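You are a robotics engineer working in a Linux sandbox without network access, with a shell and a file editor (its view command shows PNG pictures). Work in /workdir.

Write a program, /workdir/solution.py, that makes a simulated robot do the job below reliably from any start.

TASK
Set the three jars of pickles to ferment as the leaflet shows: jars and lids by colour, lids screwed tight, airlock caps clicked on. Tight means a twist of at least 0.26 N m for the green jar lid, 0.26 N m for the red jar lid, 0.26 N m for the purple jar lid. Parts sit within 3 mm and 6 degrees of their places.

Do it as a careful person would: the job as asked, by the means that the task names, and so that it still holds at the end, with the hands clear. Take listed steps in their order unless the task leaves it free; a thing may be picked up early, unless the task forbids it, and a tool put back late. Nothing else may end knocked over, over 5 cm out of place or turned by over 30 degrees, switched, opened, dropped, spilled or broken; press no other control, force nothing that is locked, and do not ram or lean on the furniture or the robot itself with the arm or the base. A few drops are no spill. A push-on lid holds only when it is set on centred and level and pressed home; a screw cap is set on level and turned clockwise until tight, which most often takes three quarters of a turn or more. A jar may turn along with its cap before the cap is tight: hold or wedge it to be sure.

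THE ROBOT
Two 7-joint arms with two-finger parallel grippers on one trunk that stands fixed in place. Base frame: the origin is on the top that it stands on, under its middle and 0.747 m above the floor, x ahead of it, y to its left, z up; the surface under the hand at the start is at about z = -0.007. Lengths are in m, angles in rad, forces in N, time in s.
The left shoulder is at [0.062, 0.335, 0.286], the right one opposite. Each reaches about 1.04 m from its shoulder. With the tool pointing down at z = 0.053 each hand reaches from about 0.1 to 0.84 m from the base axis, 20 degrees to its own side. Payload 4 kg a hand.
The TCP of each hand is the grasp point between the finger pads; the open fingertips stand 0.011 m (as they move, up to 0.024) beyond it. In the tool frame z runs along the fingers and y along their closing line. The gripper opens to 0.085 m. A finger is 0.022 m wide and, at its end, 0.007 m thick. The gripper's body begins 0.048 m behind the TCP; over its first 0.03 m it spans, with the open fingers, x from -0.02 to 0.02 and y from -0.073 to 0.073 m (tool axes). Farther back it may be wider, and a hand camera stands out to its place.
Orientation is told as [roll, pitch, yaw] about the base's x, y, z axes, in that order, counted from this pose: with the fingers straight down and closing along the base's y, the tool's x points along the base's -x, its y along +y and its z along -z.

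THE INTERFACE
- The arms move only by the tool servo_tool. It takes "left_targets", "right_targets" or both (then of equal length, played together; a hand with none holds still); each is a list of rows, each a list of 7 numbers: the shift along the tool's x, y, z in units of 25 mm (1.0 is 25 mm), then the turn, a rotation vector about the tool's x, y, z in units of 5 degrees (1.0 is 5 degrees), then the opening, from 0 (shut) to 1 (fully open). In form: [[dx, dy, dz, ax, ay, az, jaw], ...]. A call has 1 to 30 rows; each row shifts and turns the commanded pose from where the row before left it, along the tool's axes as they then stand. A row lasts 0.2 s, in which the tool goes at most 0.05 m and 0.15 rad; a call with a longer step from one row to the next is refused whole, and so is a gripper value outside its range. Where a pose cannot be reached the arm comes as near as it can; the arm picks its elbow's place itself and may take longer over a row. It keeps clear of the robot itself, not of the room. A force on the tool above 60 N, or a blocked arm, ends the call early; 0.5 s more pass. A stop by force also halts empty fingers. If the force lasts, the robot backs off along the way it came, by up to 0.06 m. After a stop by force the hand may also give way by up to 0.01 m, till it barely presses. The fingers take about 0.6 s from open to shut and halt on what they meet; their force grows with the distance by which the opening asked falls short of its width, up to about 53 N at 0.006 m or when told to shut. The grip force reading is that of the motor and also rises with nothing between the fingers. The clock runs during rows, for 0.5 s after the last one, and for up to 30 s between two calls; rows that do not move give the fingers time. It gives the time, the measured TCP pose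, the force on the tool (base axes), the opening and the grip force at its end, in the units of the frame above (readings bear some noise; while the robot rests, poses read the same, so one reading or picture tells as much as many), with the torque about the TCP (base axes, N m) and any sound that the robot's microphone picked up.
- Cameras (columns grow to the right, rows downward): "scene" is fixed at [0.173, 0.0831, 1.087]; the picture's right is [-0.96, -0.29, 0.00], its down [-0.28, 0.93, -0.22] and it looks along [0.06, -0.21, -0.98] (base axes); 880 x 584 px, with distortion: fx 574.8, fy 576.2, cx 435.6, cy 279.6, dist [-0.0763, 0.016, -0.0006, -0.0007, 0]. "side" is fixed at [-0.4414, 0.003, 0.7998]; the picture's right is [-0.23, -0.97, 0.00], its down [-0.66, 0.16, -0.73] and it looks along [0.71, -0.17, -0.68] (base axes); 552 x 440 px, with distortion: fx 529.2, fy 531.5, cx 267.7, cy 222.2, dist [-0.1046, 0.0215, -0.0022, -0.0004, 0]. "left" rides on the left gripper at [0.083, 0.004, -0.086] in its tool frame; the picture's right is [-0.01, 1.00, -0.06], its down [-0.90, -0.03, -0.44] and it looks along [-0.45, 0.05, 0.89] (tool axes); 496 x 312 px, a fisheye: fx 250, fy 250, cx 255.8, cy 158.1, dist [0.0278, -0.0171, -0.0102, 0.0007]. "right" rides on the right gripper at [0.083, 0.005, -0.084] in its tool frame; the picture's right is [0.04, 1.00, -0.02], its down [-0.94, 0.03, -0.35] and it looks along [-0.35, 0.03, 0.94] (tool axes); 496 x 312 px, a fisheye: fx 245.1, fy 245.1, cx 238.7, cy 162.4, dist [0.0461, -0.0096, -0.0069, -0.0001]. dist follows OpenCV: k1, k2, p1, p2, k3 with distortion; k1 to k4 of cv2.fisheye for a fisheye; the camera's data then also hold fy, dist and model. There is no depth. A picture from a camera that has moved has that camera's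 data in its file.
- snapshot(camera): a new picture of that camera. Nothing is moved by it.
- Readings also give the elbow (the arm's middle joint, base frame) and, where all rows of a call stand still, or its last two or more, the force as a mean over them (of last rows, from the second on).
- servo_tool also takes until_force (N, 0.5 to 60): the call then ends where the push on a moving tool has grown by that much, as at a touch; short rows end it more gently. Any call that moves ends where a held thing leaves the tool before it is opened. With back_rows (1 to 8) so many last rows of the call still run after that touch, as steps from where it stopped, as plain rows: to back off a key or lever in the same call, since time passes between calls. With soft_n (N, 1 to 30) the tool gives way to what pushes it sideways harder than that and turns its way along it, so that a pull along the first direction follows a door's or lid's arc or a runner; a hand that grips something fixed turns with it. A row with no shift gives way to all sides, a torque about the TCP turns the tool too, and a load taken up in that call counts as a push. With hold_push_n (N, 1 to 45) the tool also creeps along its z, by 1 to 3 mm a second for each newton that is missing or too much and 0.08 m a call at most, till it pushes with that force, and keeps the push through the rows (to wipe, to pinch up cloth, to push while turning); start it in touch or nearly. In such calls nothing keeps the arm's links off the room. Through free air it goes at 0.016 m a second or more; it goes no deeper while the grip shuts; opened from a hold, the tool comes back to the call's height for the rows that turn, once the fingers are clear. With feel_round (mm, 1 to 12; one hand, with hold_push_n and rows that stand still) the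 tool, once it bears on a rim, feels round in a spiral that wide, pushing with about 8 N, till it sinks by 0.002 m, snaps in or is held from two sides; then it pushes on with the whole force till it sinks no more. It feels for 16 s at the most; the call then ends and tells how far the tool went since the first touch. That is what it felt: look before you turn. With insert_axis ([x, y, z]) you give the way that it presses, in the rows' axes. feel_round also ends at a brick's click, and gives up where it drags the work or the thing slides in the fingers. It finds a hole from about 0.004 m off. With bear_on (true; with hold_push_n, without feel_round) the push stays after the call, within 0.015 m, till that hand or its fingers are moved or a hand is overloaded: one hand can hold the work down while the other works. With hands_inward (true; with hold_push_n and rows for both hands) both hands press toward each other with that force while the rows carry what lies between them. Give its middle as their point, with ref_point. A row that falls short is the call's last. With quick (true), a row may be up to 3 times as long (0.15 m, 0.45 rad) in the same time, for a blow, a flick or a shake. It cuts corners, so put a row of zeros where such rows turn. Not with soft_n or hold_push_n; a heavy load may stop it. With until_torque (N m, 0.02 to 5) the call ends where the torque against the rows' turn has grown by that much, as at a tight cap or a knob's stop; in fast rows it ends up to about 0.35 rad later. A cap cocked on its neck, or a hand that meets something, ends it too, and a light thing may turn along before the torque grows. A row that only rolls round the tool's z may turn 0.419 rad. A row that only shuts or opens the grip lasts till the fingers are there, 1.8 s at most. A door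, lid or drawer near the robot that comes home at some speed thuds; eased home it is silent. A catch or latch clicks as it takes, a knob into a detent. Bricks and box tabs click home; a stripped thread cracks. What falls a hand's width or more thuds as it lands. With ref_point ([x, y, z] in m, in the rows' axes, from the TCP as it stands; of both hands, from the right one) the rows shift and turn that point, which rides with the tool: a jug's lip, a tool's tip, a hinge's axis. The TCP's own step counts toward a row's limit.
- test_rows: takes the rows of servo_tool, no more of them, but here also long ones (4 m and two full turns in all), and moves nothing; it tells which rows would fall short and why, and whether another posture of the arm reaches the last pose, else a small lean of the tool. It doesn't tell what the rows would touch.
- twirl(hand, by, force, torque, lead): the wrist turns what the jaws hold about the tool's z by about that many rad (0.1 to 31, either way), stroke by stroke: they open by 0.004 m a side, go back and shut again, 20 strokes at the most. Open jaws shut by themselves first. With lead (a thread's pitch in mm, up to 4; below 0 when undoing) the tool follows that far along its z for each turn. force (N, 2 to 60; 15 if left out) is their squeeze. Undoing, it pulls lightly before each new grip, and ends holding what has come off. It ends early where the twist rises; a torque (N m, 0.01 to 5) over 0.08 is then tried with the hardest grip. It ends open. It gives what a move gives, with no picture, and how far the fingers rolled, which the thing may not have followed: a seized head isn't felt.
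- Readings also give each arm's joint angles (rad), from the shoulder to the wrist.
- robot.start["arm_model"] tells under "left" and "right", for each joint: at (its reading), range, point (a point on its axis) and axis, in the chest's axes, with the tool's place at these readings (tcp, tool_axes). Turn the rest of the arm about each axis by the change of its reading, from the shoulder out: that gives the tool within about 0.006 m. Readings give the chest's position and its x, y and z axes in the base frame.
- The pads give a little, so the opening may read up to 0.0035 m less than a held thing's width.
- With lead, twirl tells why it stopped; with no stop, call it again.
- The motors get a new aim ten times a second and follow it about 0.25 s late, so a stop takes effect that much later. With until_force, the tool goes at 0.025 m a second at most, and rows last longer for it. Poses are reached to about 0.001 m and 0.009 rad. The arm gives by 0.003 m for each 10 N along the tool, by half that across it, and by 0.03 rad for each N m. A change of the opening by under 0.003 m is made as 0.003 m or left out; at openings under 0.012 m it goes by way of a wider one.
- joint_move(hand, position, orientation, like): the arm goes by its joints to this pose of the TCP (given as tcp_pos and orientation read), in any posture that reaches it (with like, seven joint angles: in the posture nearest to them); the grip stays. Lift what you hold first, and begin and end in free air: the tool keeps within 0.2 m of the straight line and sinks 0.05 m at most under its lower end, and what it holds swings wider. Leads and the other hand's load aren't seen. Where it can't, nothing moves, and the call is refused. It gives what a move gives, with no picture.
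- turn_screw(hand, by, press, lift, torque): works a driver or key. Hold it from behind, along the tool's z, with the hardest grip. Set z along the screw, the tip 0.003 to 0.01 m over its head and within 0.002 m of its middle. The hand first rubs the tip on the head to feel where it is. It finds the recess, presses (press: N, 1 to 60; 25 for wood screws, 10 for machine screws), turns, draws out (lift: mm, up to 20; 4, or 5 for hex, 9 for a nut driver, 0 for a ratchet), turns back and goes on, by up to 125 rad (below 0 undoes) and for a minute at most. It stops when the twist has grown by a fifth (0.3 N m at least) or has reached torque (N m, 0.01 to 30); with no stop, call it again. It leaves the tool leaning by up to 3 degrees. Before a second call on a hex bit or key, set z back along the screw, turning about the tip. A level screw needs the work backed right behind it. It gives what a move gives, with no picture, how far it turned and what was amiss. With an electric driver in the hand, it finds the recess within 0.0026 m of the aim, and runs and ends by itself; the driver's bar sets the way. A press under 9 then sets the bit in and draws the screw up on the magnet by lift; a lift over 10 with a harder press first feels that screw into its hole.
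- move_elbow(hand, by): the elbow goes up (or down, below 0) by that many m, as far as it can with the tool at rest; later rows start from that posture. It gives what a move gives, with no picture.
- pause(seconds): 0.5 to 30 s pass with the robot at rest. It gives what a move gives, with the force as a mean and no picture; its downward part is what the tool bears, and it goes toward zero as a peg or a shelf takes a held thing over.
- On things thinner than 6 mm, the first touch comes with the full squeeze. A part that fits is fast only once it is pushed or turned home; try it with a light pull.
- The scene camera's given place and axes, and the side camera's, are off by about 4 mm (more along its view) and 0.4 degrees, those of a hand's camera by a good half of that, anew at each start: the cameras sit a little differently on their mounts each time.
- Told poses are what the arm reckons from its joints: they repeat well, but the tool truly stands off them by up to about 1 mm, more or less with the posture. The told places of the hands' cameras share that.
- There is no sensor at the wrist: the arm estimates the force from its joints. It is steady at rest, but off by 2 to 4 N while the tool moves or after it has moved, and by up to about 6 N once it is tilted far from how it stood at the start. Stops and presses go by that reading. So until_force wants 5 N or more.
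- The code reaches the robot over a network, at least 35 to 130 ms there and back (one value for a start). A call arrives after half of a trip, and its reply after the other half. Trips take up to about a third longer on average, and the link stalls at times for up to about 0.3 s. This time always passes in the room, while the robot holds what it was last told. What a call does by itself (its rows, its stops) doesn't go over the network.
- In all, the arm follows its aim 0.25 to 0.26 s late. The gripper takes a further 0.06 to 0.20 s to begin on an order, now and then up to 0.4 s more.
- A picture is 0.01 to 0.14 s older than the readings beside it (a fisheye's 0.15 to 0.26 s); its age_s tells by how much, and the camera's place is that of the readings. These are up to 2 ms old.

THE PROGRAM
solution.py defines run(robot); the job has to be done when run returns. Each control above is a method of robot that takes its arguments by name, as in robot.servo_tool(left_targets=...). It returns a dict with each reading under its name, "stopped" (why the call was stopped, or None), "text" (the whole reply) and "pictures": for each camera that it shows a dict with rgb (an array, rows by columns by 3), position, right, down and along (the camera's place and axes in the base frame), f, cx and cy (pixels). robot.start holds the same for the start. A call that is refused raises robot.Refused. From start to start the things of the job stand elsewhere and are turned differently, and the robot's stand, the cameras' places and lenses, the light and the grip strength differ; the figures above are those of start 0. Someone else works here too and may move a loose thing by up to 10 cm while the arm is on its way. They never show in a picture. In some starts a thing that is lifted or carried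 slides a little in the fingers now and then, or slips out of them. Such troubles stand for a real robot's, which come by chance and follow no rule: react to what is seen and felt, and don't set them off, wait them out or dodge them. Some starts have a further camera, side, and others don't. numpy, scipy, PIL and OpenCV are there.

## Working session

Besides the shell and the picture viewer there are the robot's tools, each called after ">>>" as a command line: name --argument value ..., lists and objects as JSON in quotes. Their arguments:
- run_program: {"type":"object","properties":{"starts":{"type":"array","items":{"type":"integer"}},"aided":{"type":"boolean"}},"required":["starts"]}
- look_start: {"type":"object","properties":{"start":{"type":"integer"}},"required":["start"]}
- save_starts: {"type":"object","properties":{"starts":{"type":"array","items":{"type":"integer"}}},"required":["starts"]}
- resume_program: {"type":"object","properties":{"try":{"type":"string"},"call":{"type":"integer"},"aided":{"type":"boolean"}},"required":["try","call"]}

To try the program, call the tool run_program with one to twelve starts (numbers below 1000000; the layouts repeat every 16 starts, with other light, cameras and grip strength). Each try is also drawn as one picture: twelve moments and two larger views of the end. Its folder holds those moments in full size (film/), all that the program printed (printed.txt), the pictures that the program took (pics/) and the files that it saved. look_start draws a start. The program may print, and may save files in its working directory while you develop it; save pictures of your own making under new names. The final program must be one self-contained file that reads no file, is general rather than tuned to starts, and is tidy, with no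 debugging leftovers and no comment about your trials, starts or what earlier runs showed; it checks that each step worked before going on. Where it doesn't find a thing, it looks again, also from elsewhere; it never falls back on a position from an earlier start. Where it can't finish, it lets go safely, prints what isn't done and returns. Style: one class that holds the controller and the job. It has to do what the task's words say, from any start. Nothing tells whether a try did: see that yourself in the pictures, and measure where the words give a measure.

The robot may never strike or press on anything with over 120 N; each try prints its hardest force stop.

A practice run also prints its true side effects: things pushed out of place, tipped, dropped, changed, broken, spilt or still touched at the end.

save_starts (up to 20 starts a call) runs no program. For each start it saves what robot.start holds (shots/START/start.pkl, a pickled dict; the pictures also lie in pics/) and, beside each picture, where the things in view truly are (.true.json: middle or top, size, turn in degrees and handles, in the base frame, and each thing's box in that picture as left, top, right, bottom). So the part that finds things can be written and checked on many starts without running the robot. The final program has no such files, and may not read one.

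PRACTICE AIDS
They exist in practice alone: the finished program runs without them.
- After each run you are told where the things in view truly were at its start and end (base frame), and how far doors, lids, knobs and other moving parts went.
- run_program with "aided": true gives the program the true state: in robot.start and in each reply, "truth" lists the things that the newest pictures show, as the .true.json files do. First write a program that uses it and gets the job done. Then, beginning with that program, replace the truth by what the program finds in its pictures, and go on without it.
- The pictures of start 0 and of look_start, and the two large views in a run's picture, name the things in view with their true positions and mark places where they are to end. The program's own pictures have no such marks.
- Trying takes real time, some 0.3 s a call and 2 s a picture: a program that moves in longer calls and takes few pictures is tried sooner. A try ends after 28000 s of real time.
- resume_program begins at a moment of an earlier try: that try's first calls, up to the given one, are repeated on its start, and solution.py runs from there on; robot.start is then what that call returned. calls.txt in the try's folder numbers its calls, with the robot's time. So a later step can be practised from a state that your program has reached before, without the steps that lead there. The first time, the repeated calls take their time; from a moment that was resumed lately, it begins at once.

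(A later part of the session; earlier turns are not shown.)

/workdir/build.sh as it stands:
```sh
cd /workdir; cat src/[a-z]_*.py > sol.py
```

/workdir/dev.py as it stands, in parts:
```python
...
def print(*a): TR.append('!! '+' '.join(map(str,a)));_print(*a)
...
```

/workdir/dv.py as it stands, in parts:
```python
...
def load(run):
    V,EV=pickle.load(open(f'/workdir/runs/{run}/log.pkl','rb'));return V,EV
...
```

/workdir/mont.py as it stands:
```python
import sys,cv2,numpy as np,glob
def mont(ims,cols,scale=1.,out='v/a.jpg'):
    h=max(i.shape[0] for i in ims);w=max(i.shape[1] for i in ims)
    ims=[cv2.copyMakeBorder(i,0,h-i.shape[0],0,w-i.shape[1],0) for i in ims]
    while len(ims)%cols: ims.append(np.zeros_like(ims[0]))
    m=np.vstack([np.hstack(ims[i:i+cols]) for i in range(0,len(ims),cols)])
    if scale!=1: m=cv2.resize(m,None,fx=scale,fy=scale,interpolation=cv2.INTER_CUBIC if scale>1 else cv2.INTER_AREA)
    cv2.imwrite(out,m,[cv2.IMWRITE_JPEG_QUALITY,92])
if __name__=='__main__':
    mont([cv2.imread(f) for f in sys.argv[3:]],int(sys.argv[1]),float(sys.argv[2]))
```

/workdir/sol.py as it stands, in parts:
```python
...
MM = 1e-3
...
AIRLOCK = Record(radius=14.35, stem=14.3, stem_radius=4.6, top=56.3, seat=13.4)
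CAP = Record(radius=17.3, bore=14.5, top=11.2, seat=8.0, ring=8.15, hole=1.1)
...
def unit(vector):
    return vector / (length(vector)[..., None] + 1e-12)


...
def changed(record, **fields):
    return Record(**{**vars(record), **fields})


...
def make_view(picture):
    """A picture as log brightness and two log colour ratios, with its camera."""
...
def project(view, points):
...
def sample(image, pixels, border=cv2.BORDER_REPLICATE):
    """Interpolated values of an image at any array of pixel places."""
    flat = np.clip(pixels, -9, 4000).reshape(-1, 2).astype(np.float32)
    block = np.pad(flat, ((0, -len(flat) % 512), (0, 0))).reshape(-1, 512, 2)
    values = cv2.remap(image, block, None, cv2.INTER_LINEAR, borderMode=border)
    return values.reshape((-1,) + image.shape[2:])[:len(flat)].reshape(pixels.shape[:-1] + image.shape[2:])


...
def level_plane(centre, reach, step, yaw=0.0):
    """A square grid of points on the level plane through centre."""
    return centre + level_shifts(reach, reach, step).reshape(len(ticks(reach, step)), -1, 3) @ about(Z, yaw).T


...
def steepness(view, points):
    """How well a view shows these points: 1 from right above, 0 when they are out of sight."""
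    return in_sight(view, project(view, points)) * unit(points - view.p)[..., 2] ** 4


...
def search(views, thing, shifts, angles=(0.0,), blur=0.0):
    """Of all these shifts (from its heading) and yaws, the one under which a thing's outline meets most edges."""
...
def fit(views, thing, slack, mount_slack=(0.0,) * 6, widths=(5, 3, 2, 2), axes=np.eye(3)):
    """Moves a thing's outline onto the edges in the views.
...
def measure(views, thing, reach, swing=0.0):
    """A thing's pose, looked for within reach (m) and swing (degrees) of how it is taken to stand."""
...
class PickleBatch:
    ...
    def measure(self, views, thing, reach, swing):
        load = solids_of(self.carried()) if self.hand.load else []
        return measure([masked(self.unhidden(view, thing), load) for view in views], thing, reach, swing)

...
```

View /workdir/runs/025_start117/film.png

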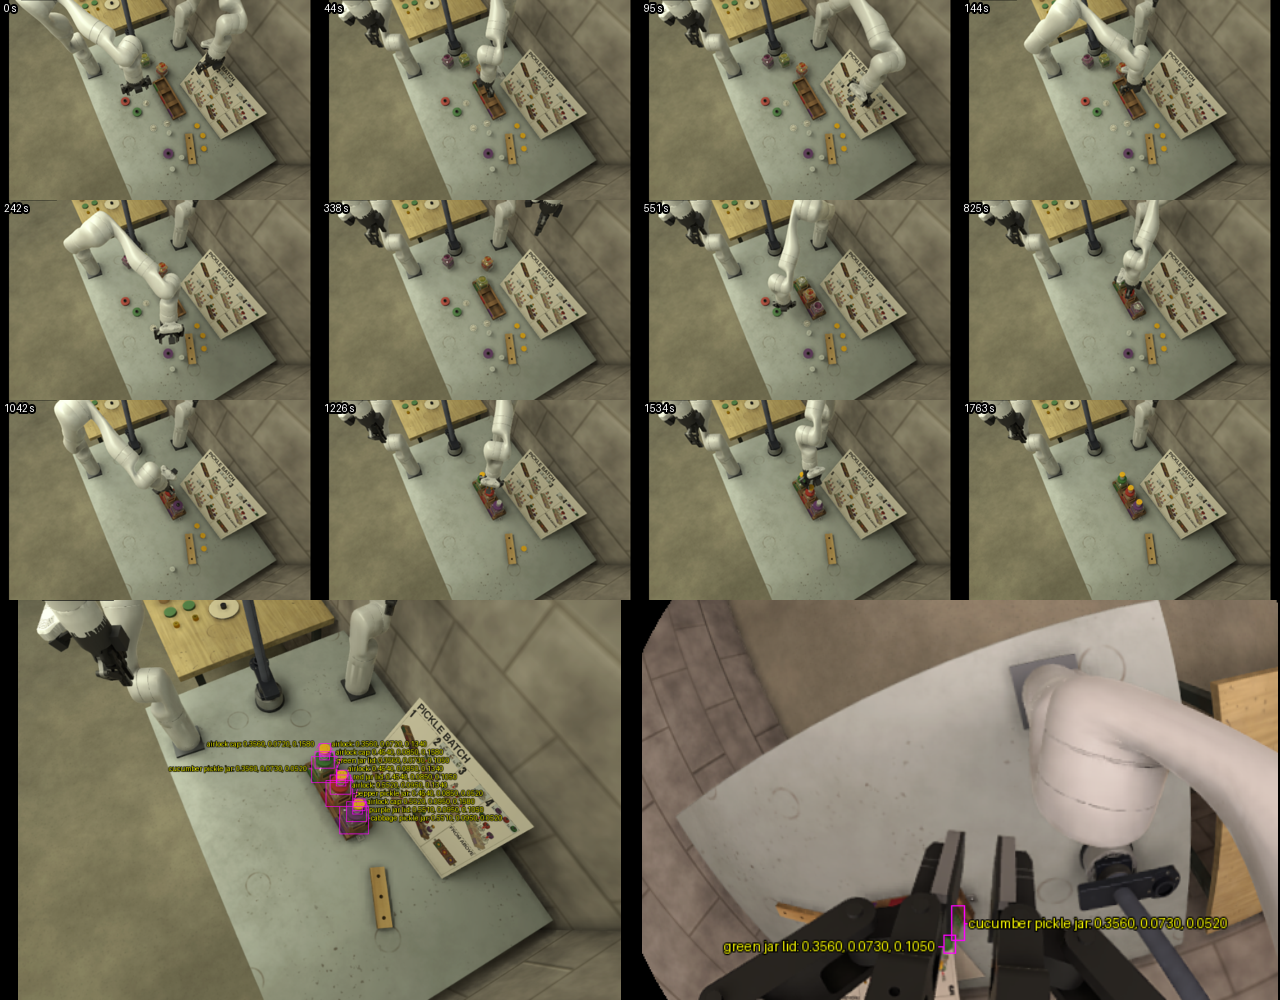

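```bash
cd /workdir && ls runs/025_start117 && ls runs/025_start117/pics | wc -l && ls runs/025_start117/pics | tail -5 && cat runs/025_start117/printed.txt && sed -n '1,3p' runs/025_start117/calls.txt | cut -c1-300 && grep -n -i "feel_round\|snap\b\|heard" runs/025_start117/calls.txt | cut -c1-260 | tail -30; cat dev.py | head -80; cat mk.sh
```

```text
calls.txt
film
film.png
pics
printed.txt
solution.py
428
990_right.png
993_right.json
993_right.png
997_right.json
997_right.png
red jar, jar: it is not where it was
red jar, cap: it does not sit in its place
red jar, cap: it does not go in
green jar: done
red jar: done
purple jar: done
1 1.1 s pause
2 1.2 s snapshot
3 2.4 s pause


# ---- development wrapper
import pickle, sys, traceback, time
np.set_printoptions(precision=1, suppress=True, linewidth=200)
KIND={'cucumber pickle jar':('jar','green'),'pepper pickle jar':('jar','red'),'cabbage pickle jar':('jar','purple'),'pickle press':('press',None),'airlock':('airlock',None),'airlock cap':('cap',None),'green jar lid':('lid','green'),'red jar lid':('lid','red'),'purple jar lid':('lid','purple'),'airlock stand':('stand',None)}
SH=dict(jar=JAR,press=PRESS,airlock=AIRLOCK,cap=CAP,lid=LID,stand=STAND,crate=CRATE)
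DEBUG=[];TR=[];VIEWS=[];EV=[]
_print=print
def print(*a): TR.append('!! '+' '.join(map(str,a)));_print(*a)
def tr(*a): TR.append(' '.join(map(str,a)))
class Spy:
    def __init__(s,r): s.r=r;s.start=r.start;s.Refused=r.Refused;s.n=0
    def __getattr__(s,name):
        def f(**k):
            try: x=getattr(s.r,name)(**k)
            except s.Refused as e: tr('REFUSED',name,e,{a:np.round(b,3).tolist() for a,b in k.items() if a in('position','like')});raise
            s.n+=1
            if name=='snapshot': s.snap=x;return x
            if name=='test_rows': tr(s.n,name,x['text'][:300]);return x
            h=k.get('hand') or ('left' if 'left_targets' in k else 'right' if 'right_targets' in k else s.job.hand.name)
            ex=[l.split('; the commanded')[0][:220] for l in x['text'].split('\n') if not l.startswith(('t:','left_','right_','chest','stopped:')) and 'allow a turn' not in l]
            if name!='pause' or ex: tr(f"  {s.n} t{x['t']} {name[:5]} {h[0]}",np.array(x[h+'_tcp_pos'])*1e3,'F',np.array(x[h+'_wrist_force']),'w%.1f'%(x[h+'_grip_width']*1e3),*[f'{a}={b}' for a,b in k.items() if np.isscalar(b) and a!='hand'],*(['dq%.2f'%np.abs(np.subtract(k['like'],x[h+'_joint angles'])).max()] if 'like' in k else []),*ex)
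            return x
        return f
def desc(t,truth=None):
    c=placed(t,SH[t.kind].top/2*Z);s=f"{t.kind} {c*1e3} tilt{np.degrees(t.R[:2,2])} yaw{np.degrees(heading(t.R[:,0])):.1f} sc{getattr(t,'apparent',t.scale):.3f} su{getattr(t,'support',0):.2f} se{getattr(t,'seen',0):.2f}"
    T=[x for x in truth or [] if KIND.get(x['name'],[0])[0]==t.kind]
    if T: x=min(T,key=lambda x:length(x['centre']-c));s+=f" | err{(c-x['centre'])*1e3} tilt{x['tilt']} yaw{x['yaw']}"
    return s
def logged(name):
    g=globals()[name]
    def f(views,thing,*a,**k):
        r=g(views,thing,*a,**k)
        if sys._getframe(1).f_code.co_name=='examined': return r
        vs=views if isinstance(views,list) else [views]
        EV.append((name,sys._getframe(2+(name=='measure_held')).f_code.co_name.replace('measure_closely','pick'),[(v.id,np.packbits(v.free>0)) for v in vs],thing,a,r))
        tr('   ',name,len(EV)-1,[v.id for v in vs],desc(r,VIEWS[vs[-1].id]['truth']),'moved',(r.p-thing.p)*1e3,*(['mount',r.mount*1e3] if name=='measure_crate' else []));return r
    globals()[name]=f
for n in('measure','measure_held','measure_crate'): logged(n)
_find_loose=find_loose
def find_loose(views,crate,fixed,lenient):
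    EV.append(('detect',[(v.id,v.p,v.R) for v in views],crate,fixed[0],[Record(parts=pickle.loads(pickle.dumps(fixed[1:])))]))
    out=_find_loose(views,crate,fixed,lenient)
    for o in out: tr('    found',o.colour,desc(o,[t for v in views for t in VIEWS[v.id]['truth'] or []]),'score%.2f'%o.score)
    return out
class Dev(PickleBatch):
    def look(s,camera=None):
        v=super().look(camera);c=camera or s.hand.name;x=s.robot.snap;v.id=len(VIEWS)
        VIEWS.append(dict(view={k:a for k,a in vars(v).items() if k not in('tone','free')},free=np.packbits(v.free>0),png=cv2.imencode('.png',x['pictures'][c]['rgb'])[1],truth=x.get('truth'),cam=c,tag=sys._getframe(1).f_code.co_name+'<'+sys._getframe(2).f_code.co_name,pose=s.pose(),mount=s.hand.mount,call=s.robot.n))
        return v
    def look_far(s,c):
        v=super().look_far(c);VIEWS[v.id]['free']=np.packbits(v.free>0);return v
    def pick(s,p):
        if np.isinf(p.cost): return super().pick(p)
        tr('PICK',p.thing.kind,p.thing.colour,p.thing.p*1e3,p.hand.name,"lean%.0f/%.0f"%(lean_of(p.R),lean_of(p.load.R)),'cost%.1f'%p.cost,'direct' if p.direct else 'DETOUR');return super().pick(p)
    def lower(s,*a,**k):
        r=super().lower(*a,**k);tr('    short %.1f'%(r*1e3),sys._getframe(1).f_code.co_name,*a[1:]);return r
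    def check_load(s):
        b=changed(s.hand.load);v=super().check_load();a=s.hand.load
        tr('    LOAD' if a.p is b.p else '    SLID %s %s'%((a.p-b.p)*1e3,np.degrees(rotvec(a.R@b.R.T))),desc(s.carried(),VIEWS[v.id]['truth']));return v
    def inspect(s,seat):
        r=super().inspect(seat);tr('    INSPECT',seat.kind,r and (r.p-seat.p)*1e3);return r
def run(robot):
    spy=Spy(robot);job=spy.job=Dev(spy);t=time.process_time()
    try: job.work()
    except Exception: print(traceback.format_exc()[-900:])
    finally:
        open('trace.txt','w').write('\n'.join(TR)+'\n');pickle.dump((VIEWS,EV),open('log.pkl','wb'))
        _print('parts',[len(k.parts) for k in job.stacks],'calls',spy.n,'pics',len(VIEWS),'cpu %.0f'%(time.process_time()-t))

_route=route
def route(*a):
    r=_route(*a)
    if not r: tr('!! no route',a[-2:])
    return r
cd /workdir; sh build.sh; (cat sol.py; echo "TRUTH=$1"; cat dev.py $2) > solution.py; python3 -c "import solution"
```

```bash
cd /workdir && awk '$2>1195 && $2<1290' runs/025_start117/calls.txt | tr '\n' ';'; echo; awk '$2>1470 && $2<1720' runs/025_start117/calls.txt | grep snapshot | tr '\n' ';'; echo; ls runs/025_start117/pics/*.png | xargs -n1 basename | sort -n | tail -75 | tr '\n' ' '; grep -c snapshot runs/025_start117/calls.txt; cat runs/025_start117/pics/997_right.json
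```

```text
666 1196.8 s joint_move;667 1199.5 s joint_move;668 1200.7 s pause;669 1200.8 s snapshot;670 1202.1 s servo_tool;671 1203.4 s servo_tool;672 1204.6 s pause;673 1204.7 s snapshot;674 1205.7 s servo_tool;675 1207.7 s servo_tool;676 1209.1 s servo_tool;677 1226.3 s servo_tool;678 1227.7 s servo_tool;679 1228.9 s servo_tool;680 1230.0 s servo_tool;681 1231.2 s joint_move;682 1232.3 s pause;683 1232.5 s snapshot;684 1233.5 s servo_tool;685 1234.3 s servo_tool;686 1235.7 s joint_move;687 1236.8 s pause;688 1236.9 s snapshot;689 1238.0 s servo_tool;690 1239.5 s servo_tool;691 1241.3 s joint_move;692 1242.4 s pause;693 1242.5 s snapshot;694 1245.2 s joint_move;695 1246.3 s pause;696 1246.4 s snapshot;697 1250.1 s joint_move;698 1251.2 s pause;699 1251.4 s snapshot;700 1254.0 s joint_move;701 1255.2 s pause;702 1255.3 s snapshot;703 1256.9 s joint_move;704 1258.0 s pause;705 1258.1 s snapshot;706 1262.6 s joint_move;707 1263.7 s pause;708 1263.8 s snapshot;709 1267.5 s joint_move;710 1268.6 s pause;711 1268.7 s snapshot;712 1274.9 s joint_move;713 1277.4 s joint_move;714 1280.0 s joint_move;715 1281.6 s servo_tool;716 1284.5 s joint_move;717 1287.5 s joint_move;718 1288.6 s pause;719 1288.7 s snapshot;
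808 1471.4 s snapshot;812 1477.7 s snapshot;816 1481.6 s snapshot;825 1508.6 s snapshot;829 1512.5 s snapshot;838 1539.5 s snapshot;842 1543.3 s snapshot;852 1574.5 s snapshot;860 1587.4 s snapshot;870 1602.9 s snapshot;873 1606.6 s snapshot;876 1610.3 s snapshot;879 1613.4 s snapshot;882 1617.1 s snapshot;885 1620.2 s snapshot;892 1643.5 s snapshot;895 1646.9 s snapshot;898 1651.6 s snapshot;901 1654.8 s snapshot;904 1658.4 s snapshot;907 1661.7 s snapshot;910 1665.0 s snapshot;913 1668.9 s snapshot;916 1673.8 s snapshot;921 1711.8 s snapshot;924 1714.3 s snapshot;
681_left.png 685_left.png 694_left.png 703_left.png 706_left.png 711_left.png 715_left.png 719_left.png 723_left.png 734_left.png 739_left.png 744_left.png 747_left.png 750_left.png 753_left.png 756_left.png 759_left.png 762_left.png 770_right.png 774_right.png 777_right.png 780_right.png 783_right.png 786_right.png 789_right.png 792_right.png 797_right.png 800_right.png 804_right.png 807_right.png 810_right.png 813_right.png 816_right.png 819_right.png 822_right.png 830_left.png 833_left.png 836_left.png 839_left.png 842_left.png 845_left.png 850_left.png 853_left.png 858_left.png 862_left.png 866_left.png 870_left.png 879_left.png 883_left.png 893_left.png 897_left.png 907_left.png 915_left.png 925_left.png 928_left.png 931_left.png 934_left.png 938_left.png 941_left.png 948_right.png 951_right.png 954_right.png 957_right.png 960_right.png 963_right.png 966_right.png 969_right.png 972_right.png 978_right.png 981_right.png 986_right.png 990_right.png 993_right.png 997_right.png 1005_right.png 210
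{"position": [0.624, 0.1345, 0.2799], "right": [0.5396, -0.8363, -0.0974], "down": [-0.7079, -0.5132, 0.4854], "along": [-0.4559, -0.193, -0.8689], "f": 253.9, "cx": 258.3, "cy": 157.8, "fy": 253.9, "dist": [0.0145, -0.0078, -0.0033, -0.0005], "model": "fisheye", "age_s": 0.195}
```

```bash
cd /workdir && cat > pm.py <<'E'
import sys,glob,os,cv2,numpy as np,json
def pics(run):
    calls=[int(l.split()[0]) for l in open(f'runs/{run}/calls.txt') if 'snapshot' in l]
    P=sorted((p for p in glob.glob(f'runs/{run}/pics/*.png') if not os.path.basename(p).startswith('000')),key=lambda p:int(os.path.basename(p).split('_')[0]))
    assert len(P)==len(calls),(len(P),len(calls))
    return dict(zip(calls,P))
if __name__=='__main__':
    m=pics(sys.argv[1]);ims=[]
    for c in map(int,sys.argv[2:]):
        im=cv2.imread(m[c]);cv2.putText(im,f'{c} {os.path.basename(m[c])}',(5,15),0,0.5,(0,0,255),1);ims.append(im)
    while len(ims)%3: ims.append(0*ims[0])
    cv2.imwrite('pm.png',np.vstack([np.hstack(ims[i:i+3]) for i in range(0,len(ims),3)]))
E
python3 pm.py 025_start117 669 673 683 688 812 816 829 852 860
```

```text
(no output)
```

View /workdir/pm.png

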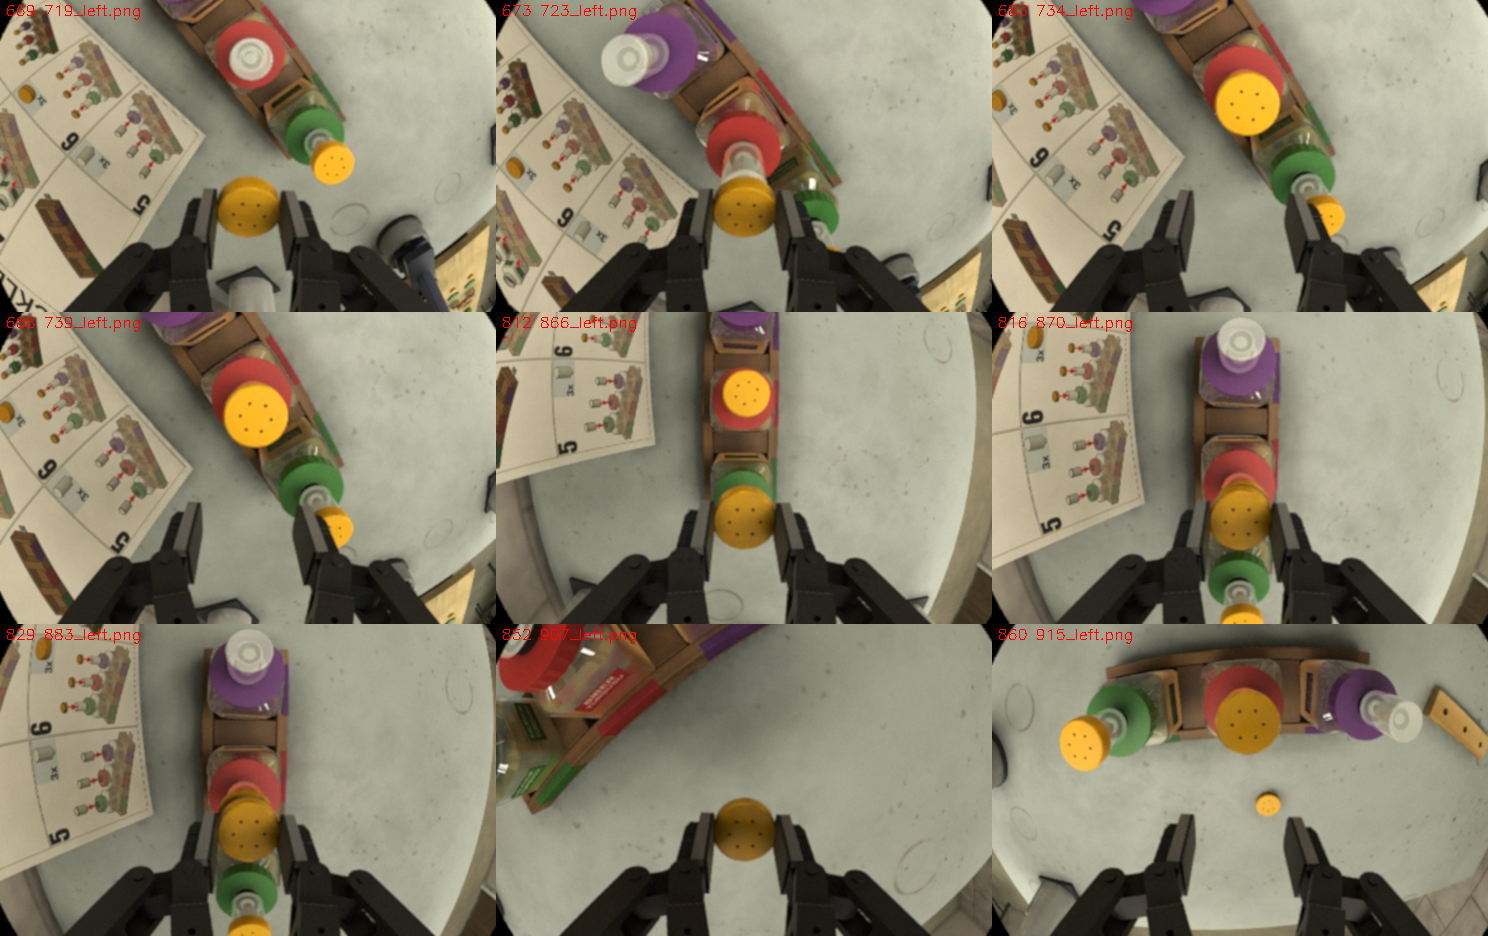

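```bash
cd /workdir && cat > t117.py <<'E'
from sol import *
import json,pm
np.set_printoptions(precision=1,suppress=True)
m=pm.pics('025_start117')
def V(c):
    d=json.load(open(m[c].replace('.png','.json')));d['rgb']=cv2.imread(m[c])[...,::-1];return make_view(d)
sc=0.0982/0.102
cap=Record(kind='cap',colour=None,R=np.eye(3),scale=sc,p=np.array([0.454,0.085,0.158-CAP.top/2*sc*MM]))
al=Record(kind='airlock',colour=None,R=np.eye(3),scale=sc,p=np.array([0.454,0.085,0.134-AIRLOCK.top/2*sc*MM]))
r=measure([V(669)],al,0.006,0);print(669,'airlock',r.p*1e3,r.support)
for c in (683,688,812,825,838,860):
    r=measure([V(c)],cap,0.007,90);print(c,r.p*1e3,'support %.2f'%r.support,'score %.2f'%r.score, 'scale',fit([V(c)],r,[0.003,0.003,0,0,0,0.05,0.05]).scale)
g=changed(cap,p=np.array([0.356,0.072,cap.p[2]]))
for c in [k for k in m if 625<k<690]:
    r=measure([V(c)],g,0.007,90);print('green',c,r.p*1e3,'support %.2f'%r.support,'score %.2f'%r.score,'seen %.2f'%r.seen)
E
python3 t117.py
```

```text
669 airlock [451.8  86.3 106.9] 1.0
683 [449.5  84.  152.6] support 0.74 score 0.96 scale 0.9677368331732887
688 [449.2  84.  152.6] support 0.74 score 0.93 scale 0.9646931846138314
812 [450.   83.1 152.7] support 1.00 score 0.92 scale 1.0036728200595126
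825 [452.   86.2 152.7] support 0.99 score 0.92 scale 1.0046882734838163
838 [452.2  86.  152.7] support 1.00 score 0.93 scale 1.0018172571556858
860 [454.2  83.1 152.5] support 0.86 score 0.95 scale 0.9129308057471972
green 628 [344.8  64.6 152.6] support 0.00 score 0.20 seen 0.00
green 632 [349.9  66.2 152.6] support 0.22 score 0.15 seen 1.00
green 636 [354.3  75.1 152.6] support 0.18 score 0.22 seen 1.00
green 644 [354.8  70.8 152.6] support 0.82 score 0.98 seen 1.00
green 653 [344.8  64.6 152.6] support 0.00 score 0.20 seen 0.00
green 656 [344.8  64.6 152.6] support 0.00 score 0.20 seen 0.00
green 661 [344.8  64.6 152.6] support 0.00 score 0.20 seen 0.00
green 665 [344.8  64.6 152.6] support 0.00 score 0.20 seen 0.00
green 669 [356.   74.  152.5] support 0.97 score 0.91 seen 1.00
green 673 [355.9  73.7 152.6] support 0.20 score 0.18 seen 1.00
green 683 [356.3  74.3 152.6] support 0.46 score 0.43 seen 1.00
green 688 [356.   74.3 152.5] support 0.46 score 0.43 seen 1.00
```

```bash
cd /workdir && for r in 020_start101:548 020_start107:616 020_start108:321 020_start109:259; do n=${r#*:}; echo $r; awk -v n=$n '$1>n-10 && $1<n+22' runs/${r%:*}/calls.txt | tr '\n' ';'; echo; done; echo 118; awk '$1>520 && $1<600' runs/025_start118/calls.txt | tr '\n' ';'
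```

```text
020_start101:548
539 953.7 s joint_move;540 957.0 s joint_move;541 958.1 s pause;542 958.3 s snapshot;543 959.3 s servo_tool;544 960.4 s pause;545 960.5 s snapshot;546 961.7 s servo_tool;547 964.7 s servo_tool;548 966.1 s servo_tool;549 967.5 s servo_tool;550 969.1 s servo_tool;551 970.1 s servo_tool;552 972.5 s joint_move;553 974.6 s joint_move;554 975.7 s pause;555 975.8 s snapshot;556 976.9 s servo_tool;557 978.9 s servo_tool;558 980.1 s joint_move;559 981.2 s pause;560 981.3 s snapshot;561 983.6 s joint_move;562 984.7 s pause;563 984.8 s snapshot;564 986.5 s joint_move;565 987.6 s pause;566 987.7 s snapshot;567 990.7 s joint_move;568 991.8 s pause;569 991.9 s snapshot;
020_start107:616
607 1020.0 s joint_move;608 1022.3 s joint_move;609 1023.4 s pause;610 1023.5 s snapshot;611 1024.8 s servo_tool;612 1025.9 s pause;613 1026.0 s snapshot;614 1027.2 s servo_tool;615 1030.2 s servo_tool;616 1031.8 s servo_tool;617 1033.3 s servo_tool;618 1034.9 s servo_tool;619 1036.1 s servo_tool;620 1038.4 s joint_move;621 1040.6 s joint_move;622 1042.3 s joint_move;623 1043.5 s pause;624 1043.6 s snapshot;625 1044.7 s servo_tool;626 1046.3 s servo_tool;627 1048.5 s joint_move;628 1049.7 s pause;629 1049.8 s snapshot;630 1051.8 s joint_move;631 1052.9 s pause;632 1053.1 s snapshot;633 1056.1 s joint_move;634 1057.2 s pause;635 1057.3 s snapshot;636 1059.3 s joint_move;637 1060.5 s pause;
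020_start108:321
312 513.1 s joint_move;313 515.1 s joint_move;314 516.3 s pause;315 516.5 s snapshot;316 517.6 s servo_tool;317 518.7 s pause;318 518.8 s snapshot;319 520.0 s servo_tool;320 522.4 s servo_tool;321 523.9 s servo_tool;322 525.1 s servo_tool;323 526.5 s servo_tool;324 527.5 s servo_tool;325 528.8 s joint_move;326 531.3 s joint_move;327 533.6 s joint_move;328 534.8 s pause;329 534.9 s snapshot;330 536.0 s servo_tool;331 537.8 s servo_tool;332 540.4 s joint_move;333 542.9 s joint_move;334 544.1 s pause;335 544.2 s snapshot;336 546.8 s joint_move;337 547.9 s pause;338 548.0 s snapshot;339 550.2 s joint_move;340 551.4 s pause;341 551.5 s snapshot;342 558.7 s joint_move;
020_start109:259
250 411.9 s joint_move;251 415.0 s joint_move;252 416.0 s pause;253 416.1 s snapshot;254 417.2 s servo_tool;255 418.3 s pause;256 418.3 s snapshot;257 419.3 s servo_tool;258 421.7 s servo_tool;259 423.0 s servo_tool;260 424.4 s servo_tool;261 425.7 s servo_tool;262 426.6 s servo_tool;263 427.7 s joint_move;264 429.7 s joint_move;265 430.8 s pause;266 430.8 s snapshot;267 431.9 s servo_tool;268 433.6 s servo_tool;269 436.3 s joint_move;270 437.4 s pause;271 437.4 s snapshot;272 439.8 s joint_move;273 441.8 s joint_move;274 442.8 s pause;275 442.9 s snapshot;276 445.0 s joint_move;277 446.0 s pause;278 446.1 s snapshot;279 448.2 s joint_move;280 449.2 s pause;
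118
521 887.2 s snapshot;522 888.6 s servo_tool;523 890.0 s servo_tool;524 891.1 s pause;525 891.2 s snapshot;526 892.3 s servo_tool;527 895.2 s servo_tool;528 896.4 s servo_tool;529 897.6 s servo_tool;530 899.3 s joint_move;531 900.4 s pause;532 900.5 s snapshot;533 901.7 s servo_tool;534 903.1 s servo_tool;535 906.6 s servo_tool;536 907.4 s servo_tool;537 909.4 s servo_tool;538 910.7 s joint_move;539 913.5 s joint_move;540 914.6 s pause;541 914.7 s snapshot;542 915.7 s servo_tool;543 916.8 s pause;544 917.0 s snapshot;545 918.1 s servo_tool;546 921.2 s servo_tool;547 922.7 s servo_tool;548 924.1 s servo_tool;549 925.7 s servo_tool;550 926.7 s servo_tool;551 929.2 s joint_move;552 931.5 s joint_move;553 932.6 s pause;554 932.7 s snapshot;555 933.9 s servo_tool;556 935.5 s servo_tool;557 938.6 s joint_move;558 939.7 s pause;559 939.8 s snapshot;560 942.3 s joint_move;561 943.4 s pause;562 943.5 s snapshot;563 945.9 s joint_move;564 948.0 s joint_move;565 949.1 s pause;566 949.2 s snapshot;567 951.5 s joint_move;568 953.6 s joint_move;569 954.8 s pause;570 954.9 s snapshot;571 957.0 s joint_move;572 958.1 s pause;573 958.3 s snapshot;574 960.3 s joint_move;575 961.4 s pause;576 961.5 s snapshot;577 963.9 s joint_move;578 965.0 s pause;579 965.1 s snapshot;580 966.7 s joint_move;581 967.9 s pause;582 968.0 s snapshot;583 970.6 s joint_move;584 971.8 s pause;585 971.9 s snapshot;586 974.7 s joint_move;587 977.5 s joint_move;588 978.5 s servo_tool;589 980.7 s joint_move;590 982.7 s joint_move;591 983.9 s pause;592 984.0 s snapshot;593 985.9 s joint_move;594 987.0 s pause;595 987.2 s snapshot;596 989.5 s joint_move;597 990.6 s pause;598 990.8 s snapshot;599 992.9 s joint_move;
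```

```bash
cd /workdir && cat > t118.py <<'E'
from sol import *
import json,pm
rows=[]
for run,c0 in (('020_start101',545),('020_start107',613),('020_start108',318),('020_start109',256),('025_start118',544)):
    m=pm.pics(run)
    def V(c):
        d=json.load(open(m[c].replace('.png','.json')));d['rgb']=cv2.imread(m[c])[...,::-1];v=make_view(d);v.bgr=cv2.imread(m[c]);return v
    v=V(c0)
    ray=unit(v.R[:,2]+0.05*v.R[:,1]);spot=v.p-ray*v.p[2]/ray[2]
    pl=level_plane(spot,0.13,0.001)
    later=sorted([c for c in m if c0<c<c0+70],key=lambda c:-steepness(V(c),pl[::20,::20]).mean())[:3]
    before=max(c for c in m if c<c0)
    row=[]
    for c in [before,c0]+later:
        w=V(c);im=np.ascontiguousarray(sample(w.bgr,project(w,pl),cv2.BORDER_CONSTANT));cv2.putText(im,f'{run[-3:]} {c}',(5,15),0,0.5,(0,0,255),1);row.append(im)
    rows.append(np.hstack(row))
cv2.imwrite('pm2.png',np.vstack(rows))
E
python3 t118.py
```

```text
(no output)
```

View /workdir/pm2.png

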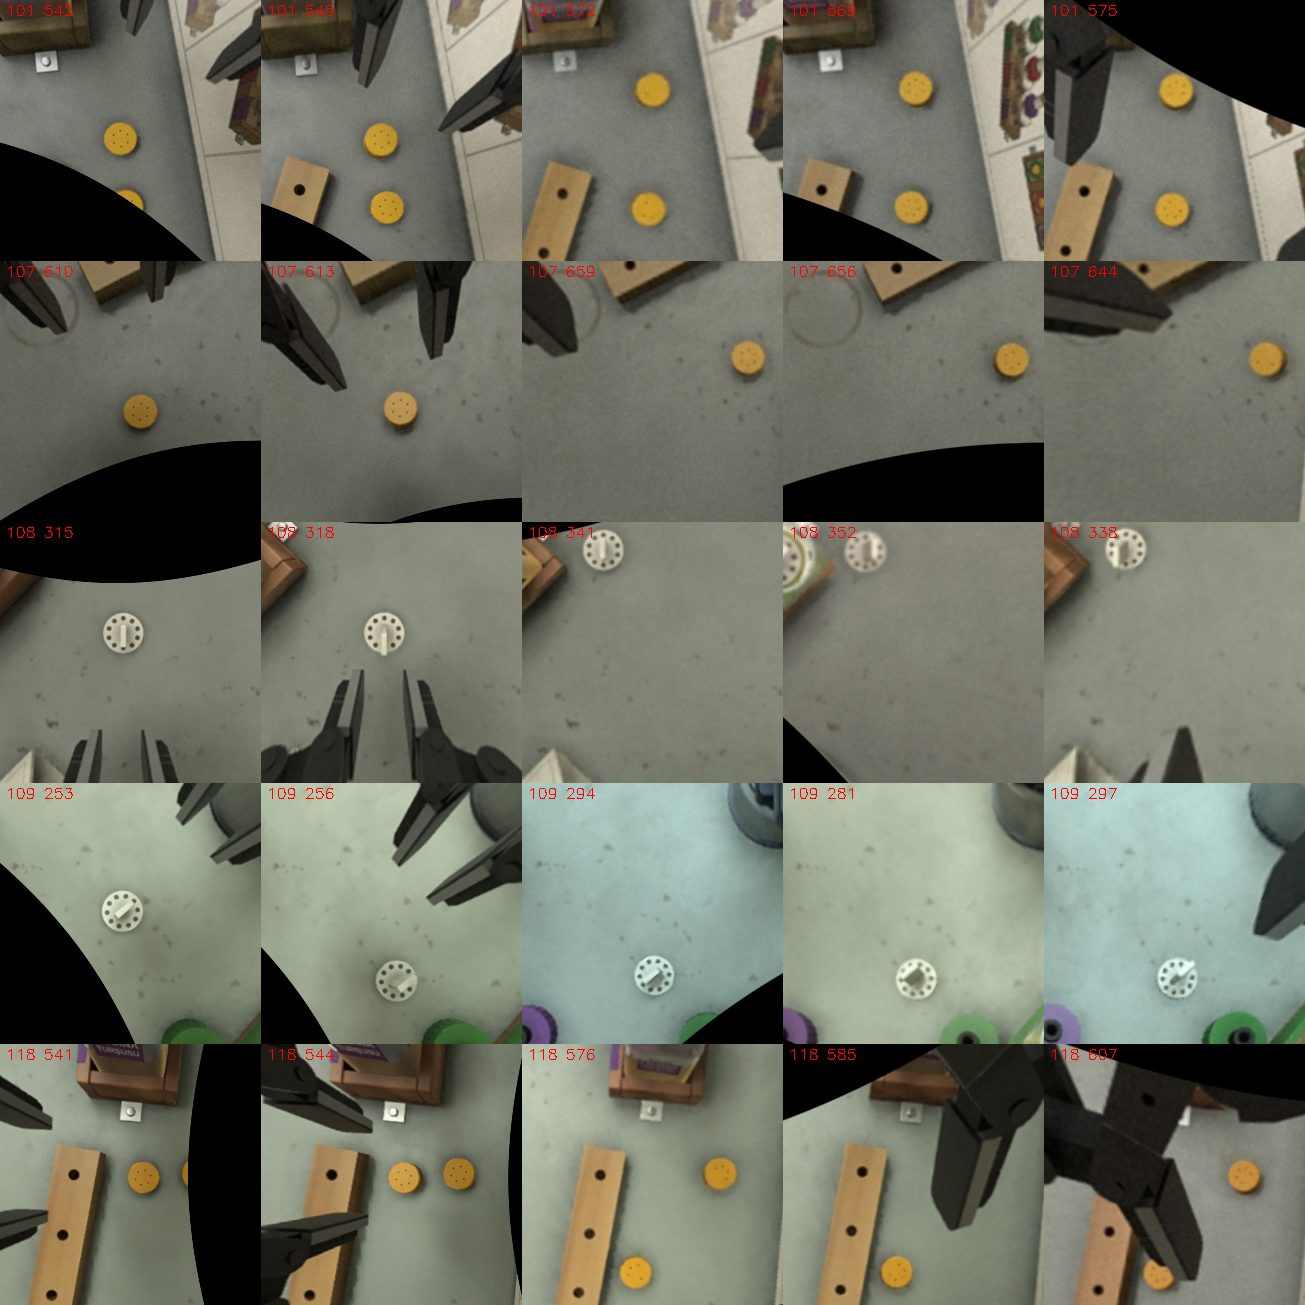

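```bash
cd /workdir && cat ed.py && cat build.sh && cp sol.py sol_v020.py && grep -n "GIVE = \|SYMMETRY = \|self.measure(\[view\], base\|self.measure(\[self.look()\]\|> 3 \* MM" src/*
```

```text
def sub(f,a,b,n=1):
    f='/workdir/src/'+f+'.py' if '.' not in f else f
    s=open(f).read();assert s.count(a)>=1 and (n==0 or s.count(a)==n),(f,s.count(a),a);open(f,'w').write(s.replace(a,b))
def cut(f,a,b,new):
    f='/workdir/src/'+f+'.py' if '.' not in f else f
    s=open(f).read();i=s.index(a);j=s.index(b,i+1) if b else len(s);open(f,'w').write(s[:i]+new+s[j:])
cd /workdir; cat src/[a-z]_*.py > sol.py
src/a_head.py:16:GIVE = 0.0005  # m by which the arm yields for each newton
src/a_head.py:29:SYMMETRY = {"jar": 90, "press": 180, "cap": 60}  # degrees after which a part looks the same again
src/g_job.py:496:        seen = self.measure([view], base, 0.002, 0)
src/g_job.py:536:        part = self.measure([self.look()], seat, 0.004, 90 if seat.kind == "cap" else 6)
src/g_job.py:538:        if part.support < 0.5 or length((part.p - seat.p)[:2]) > 3 * MM:
```

```bash
cd /workdir && cat dv.py | head -40; ls runs/*/log.pkl | wc -l; grep -h -B3 "INSPECT .* None" runs/*/trace.txt | grep -o "measure [0-9]* \[[0-9]*\] [a-z]* \|su[0-9.]* se[0-9.]*\|moved.*" | paste - - - | sort -k4,4 | head -90
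```

```text
from sol import *
import pickle,glob,time,sys,json,os
from mont import mont
np.set_printoptions(precision=3,suppress=True,linewidth=170)
def Rof(o): return Rotation.from_euler('xyz',o).as_matrix()@TOOL_DOWN
def oldlog(path):
    out=[]
    for tag,cam,r,last in pickle.load(open(path,'rb')):
        v=make_view(r['pictures'][cam]);v.rgb=r['pictures'][cam]['rgb'];v.truth=r.get('truth');v.cam=cam;v.tag=tag
        if cam in('left','right'): v.tool_R=Rof(last[cam+'_orientation']);v.tool_p=np.array(last[cam+'_tcp_pos']);v.w=last[cam+'_grip_width']
        out.append(v)
    return out
def draw(v,things,half=60,zoom=3,centre=None,whole=False):
    if not isinstance(things,(list,tuple)): things=[things]
    im=cv2.resize(np.ascontiguousarray((v.rgb[...,::-1]*(0.6+0.4*v.free[...,None])).astype(np.uint8)),None,fx=zoom,fy=zoom,interpolation=cv2.INTER_CUBIC)
    for t in things[::-1]:
        px=project(v,placed(t,outline(t,v)[:,:3]))
        for q in px: cv2.circle(im,tuple(int(x) for x in np.round((np.clip(q,-999,3000)+.5)*zoom-.5)),1,(0,0,255),-1)
    if whole: return im
    c=px.mean(0) if centre is None else project(v,centre)
    return cv2.getRectSubPix(im,(int(2*half*zoom),)*2,tuple(float(x) for x in np.round(np.clip(c,0,v.rgb.shape[1::-1])*zoom)))
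KIND={'cucumber pickle jar':('jar','green'),'pepper pickle jar':('jar','red'),'cabbage pickle jar':('jar','purple'),'pickle press':('press',None),'airlock':('airlock',None),'airlock cap':('cap',None),'green jar lid':('lid','green'),'red jar lid':('lid','red'),'purple jar lid':('lid','purple'),'airlock stand':('stand',None)}
def true_things(T,scale):
    out=[]
    for t in T or []:
        if t['name'] in KIND:
            k,c=KIND[t['name']];H=dict(jar=JAR,press=PRESS,airlock=AIRLOCK,cap=CAP,lid=LID,stand=STAND)[k].top*scale*MM
            out.append(Record(kind=k,colour=c,p=np.array(t['centre'])-Z*H/2,R=about(Z,np.radians(t['yaw'])),scale=scale,tilt=t['tilt'],raw=t))
    return out
def start_views(i):
    st=pickle.load(open(f'shots/{i}/start.pkl','rb'));A={h:arm_model(st,h) for h in('left','right')};V={}
    for c,pic in st['pictures'].items():
        v=make_view(pic);v.rgb=pic['rgb']
        v=masked(v,trunk_solids(A.values()))
        for h in A:
            if h==c: b=hand_balls(st[h+'_grip_width']);b=b[b[:,3]<.02];hide_balls(v,st[h+'_tcp_pos']+b[:,:3]@Rof(st[h+'_orientation']).T,b[:,3])
            else: v=masked(v,arm_solids(A[h],np.array(st[h+'_joint angles'])))
        V[c]=v
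    return st,V
def load(run):
53
measure 153 [176] airlock 	su0.26 se1.00	moved [-1.3  0.9 -0. ]
measure 155 [161] airlock 	su0.15 se1.00	moved [-4.5 -2.2 -0. ]
measure 156 [162] airlock 	su0.17 se1.00	moved [-4.6 -2.8 -0. ]
measure 158 [178] airlock 	su0.24 se1.00	moved [-3.9  4.3  0. ]
measure 160 [194] airlock 	su0.19 se1.00	moved [ 2.9 -2.2 -0. ]
measure 162 [210] airlock 	su0.22 se1.00	moved [ 0.6 -1.2 -0. ]
measure 163 [213] airlock 	su0.13 se1.00	moved [ 0.9 -5.6  0. ]
measure 181 [255] airlock 	su0.24 se1.00	moved [ 0.4 -0.  -0. ]
measure 200 [312] airlock 	su0.24 se1.00	moved [-0.3 -0.5 -0. ]
measure 203 [343] airlock 	su0.14 se1.00	moved [-3.8  0.6 -0. ]
measure 206 [374] airlock 	su0.13 se1.00	moved [-4.6  0.1  0. ]
measure 209 [405] airlock 	su0.24 se1.00	moved [ 0.3  0.1 -0. ]
measure 91 [96] airlock 	su0.20 se1.00	moved [-3.8 -3.9 -0. ]
measure 133 [142] cap 	su0.14 se1.00	moved [-1.2 -0.5 -0. ]
measure 139 [133] cap 	su0.31 se1.00	moved [ 2.  -3.6 -0. ]
measure 140 [134] cap 	su0.31 se1.00	moved [ 2.1 -3.6 -0. ]
measure 149 [156] cap 	su0.34 se1.00	moved [ 0.5  2.  -0. ]
measure 157 [161] cap 	su0.27 se1.00	moved [ 2.4 -2.5 -0. ]
measure 166 [183] cap 	su0.30 se1.00	moved [1.3 0.4 0. ]
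measure 174 [188] cap 	su0.31 se1.00	moved [-0.2  4.1 -0. ]
measure 183 [210] cap 	su0.27 se1.00	moved [-3.1 -2.1 -0. ]
measure 190 [202] cap 	su0.44 se1.00	moved [-0.4  0.6  0. ]
measure 191 [203] cap 	su0.47 se1.00	moved [-0.1  0.3  0. ]
measure 191 [215] cap 	su0.23 se1.00	moved [-2.8  3.   0. ]
measure 192 [204] cap 	su0.43 se1.00	moved [-0.2  0.6  0. ]
measure 193 [158] cap 	su0.24 se1.00	moved [-3.3 -1.3 -0. ]
measure 200 [237] cap 	su0.26 se1.00	moved [ 1.5  2.4 -0. ]
measure 224 [255] cap 	su0.45 se1.00	moved [ 0.9  2.  -0. ]
measure 302 [189] cap 	su0.04 se1.00	moved [-2.2 -0.8  0. ]
measure 104 [53] jar 	su0.26 se1.00	moved [-1.4 -0.5  0. ]
measure 109 [55] jar 	su0.24 se1.00	moved [ 1.9  3.7 -0. ]
measure 13 [49] jar 	su0.12 se1.00	moved [ 2.7 -3.   0. ]
measure 140 [260] jar 	su0.28 se1.00	moved [6.8 0.5 0. ]
measure 145 [278] jar 	su0.24 se1.00	moved [6.6 0.5 0. ]
measure 151 [311] jar 	su0.28 se1.00	moved [ 6.3  0.7 -0. ]
measure 156 [73] jar 	su0.22 se1.00	moved [ 4.3  4.  -0. ]
measure 157 [344] jar 	su0.27 se1.00	moved [ 6.5  0.4 -0. ]
measure 164 [340] jar 	su0.26 se1.00	moved [0.5 4.3 0. ]
measure 167 [371] jar 	su0.18 se1.00	moved [-3.4  0.6 -0. ]
measure 170 [402] jar 	su0.27 se1.00	moved [6.8 0.5 0. ]
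measure 173 [433] jar 	su0.27 se1.00	moved [ 6.4  1.  -0. ]
measure 19 [82] jar 	su0.16 se1.00	moved [ 2.5 -3.6  0. ]
measure 24 [100] jar 	su0.14 se1.00	moved [ 2.3 -3.5  0. ]
measure 26 [45] jar 	su0.29 se1.00	moved [-0.7 -3.7 -0. ]
measure 34 [150] jar 	su0.13 se1.00	moved [ 0.3 -5.3  0. ]
measure 44 [76] jar 	su0.27 se1.00	moved [-3.5 -3.7 -0. ]
measure 45 [75] jar 	su0.26 se1.00	moved [-2.6 -0.5 -0. ]
measure 46 [77] jar 	su0.20 se1.00	moved [ 0.4 -6.3 -0. ]
measure 47 [107] jar 	su0.19 se1.00	moved [-2.5  0.  -0. ]
measure 50 [138] jar 	su0.17 se1.00	moved [-2.9  0.3  0. ]
measure 51 [95] jar 	su0.15 se1.00	moved [-0.6 -5.6 -0. ]
measure 53 [169] jar 	su0.17 se1.00	moved [ 2.9 -3.3  0. ]
measure 61 [232] jar 	su0.19 se1.00	moved [ 3.6 -2.8 -0. ]
measure 8 [31] jar 	su0.16 se1.00	moved [ 1.4 -4.7 -0. ]
measure 98 [46] jar 	su0.22 se1.00	moved [-1.2  0.6  0. ]
measure 103 [122] lid 	su0.21 se1.00	moved [1.4 2.  0. ]
measure 101 [206] press 	su0.16 se1.00	moved [5.5 0.5 0. ]
measure 104 [237] press 	su0.23 se1.00	moved [5.6 0.8 0. ]
measure 126 [75] press 	su0.17 se1.00	moved [-3.8 -2.5 -0. ]
measure 137 [83] press 	su0.22 se1.00	moved [-4.3  3.9  0. ]
measure 177 [349] press 	su0.21 se1.00	moved [ 5.4  0.8 -0. ]
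measure 180 [380] press 	su0.25 se1.00	moved [ 0.2 -4.8 -0. ]
measure 180 [98] press 	su0.20 se1.00	moved [3.7 3.6 0. ]
measure 182 [99] press 	su0.30 se1.00	moved [-0.8  4.2 -0. ]
measure 183 [411] press 	su0.30 se1.00	moved [-1.  4.  0.]
measure 186 [442] press 	su0.25 se1.00	moved [ 0.8 -4.6 -0. ]
measure 235 [126] press 	su0.35 se1.00	moved [-3.6 -1.9  0. ]
measure 295 [152] press 	su0.27 se1.00	moved [-2.3 -1.   0. ]
measure 342 [170] press 	su0.27 se1.00	moved [-2.7 -0.6 -0. ]
measure 409 [203] press 	su0.24 se1.00	moved [-0.3  2.4  0. ]
measure 456 [219] press 	su0.25 se1.00	moved [-0.8  1.7 -0. ]
measure 71 [96] press 	su0.23 se1.00	moved [ 0.1 -4.4  0. ]
measure 74 [187] press 	su0.20 se1.00	moved [-3.8 -1.7  0. ]
measure 90 [154] press 	su0.25 se1.00	moved [ 5.7  0.9 -0. ]
measure 98 [175] press 	su0.21 se1.00	moved [-0.2 -4.9  0. ]
```

```bash
cd /workdir && python3 - <<'E'
import glob,re,numpy as np,collections
D=collections.defaultdict(list)
for f in sorted(glob.glob('runs/*/trace.txt')):
    L=open(f).read().split('\n')
    for i,l in enumerate(L):
        m=re.match(r'\s+INSPECT (\w+) \[(.*)\]',l)
        if m:
            v=np.array(m.group(2).split(),float)
            s=[re.search(r' su([\d.]+)',x) for x in L[max(0,i-3):i]];s=[x for x in s if x]
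            D[m.group(1)].append((np.hypot(*v[:2]),float(s[-1].group(1)) if s else 1))
for k,v in D.items():
    v=np.array(v);print(k,len(v),'largest offsets',np.sort(v[:,0])[-6:].round(1),'lowest support',np.sort(v[:,1])[:8])
E
```

```text
jar 100 largest offsets [1.2 1.3 1.3 1.3 1.4 1.6] lowest support [0.92 0.93 0.93 0.94 0.94 0.94 0.94 0.95]
press 96 largest offsets [1.3 1.4 1.6 1.7 1.7 2.1] lowest support [0.86 0.86 0.86 0.88 0.89 0.9  0.9  0.91]
lid 87 largest offsets [1.  1.  1.  1.1 1.4 1.6] lowest support [0.79 0.82 0.88 0.89 0.89 0.9  0.9  0.9 ]
airlock 85 largest offsets [0.9 0.9 0.9 1.1 1.2 1.6] lowest support [0.83 0.85 0.88 0.89 0.9  0.91 0.91 0.91]
cap 83 largest offsets [1.8 1.8 1.9 2.2 2.8 3. ] lowest support [0.52 0.58 0.6  0.61 0.68 0.7  0.71 0.71]
```

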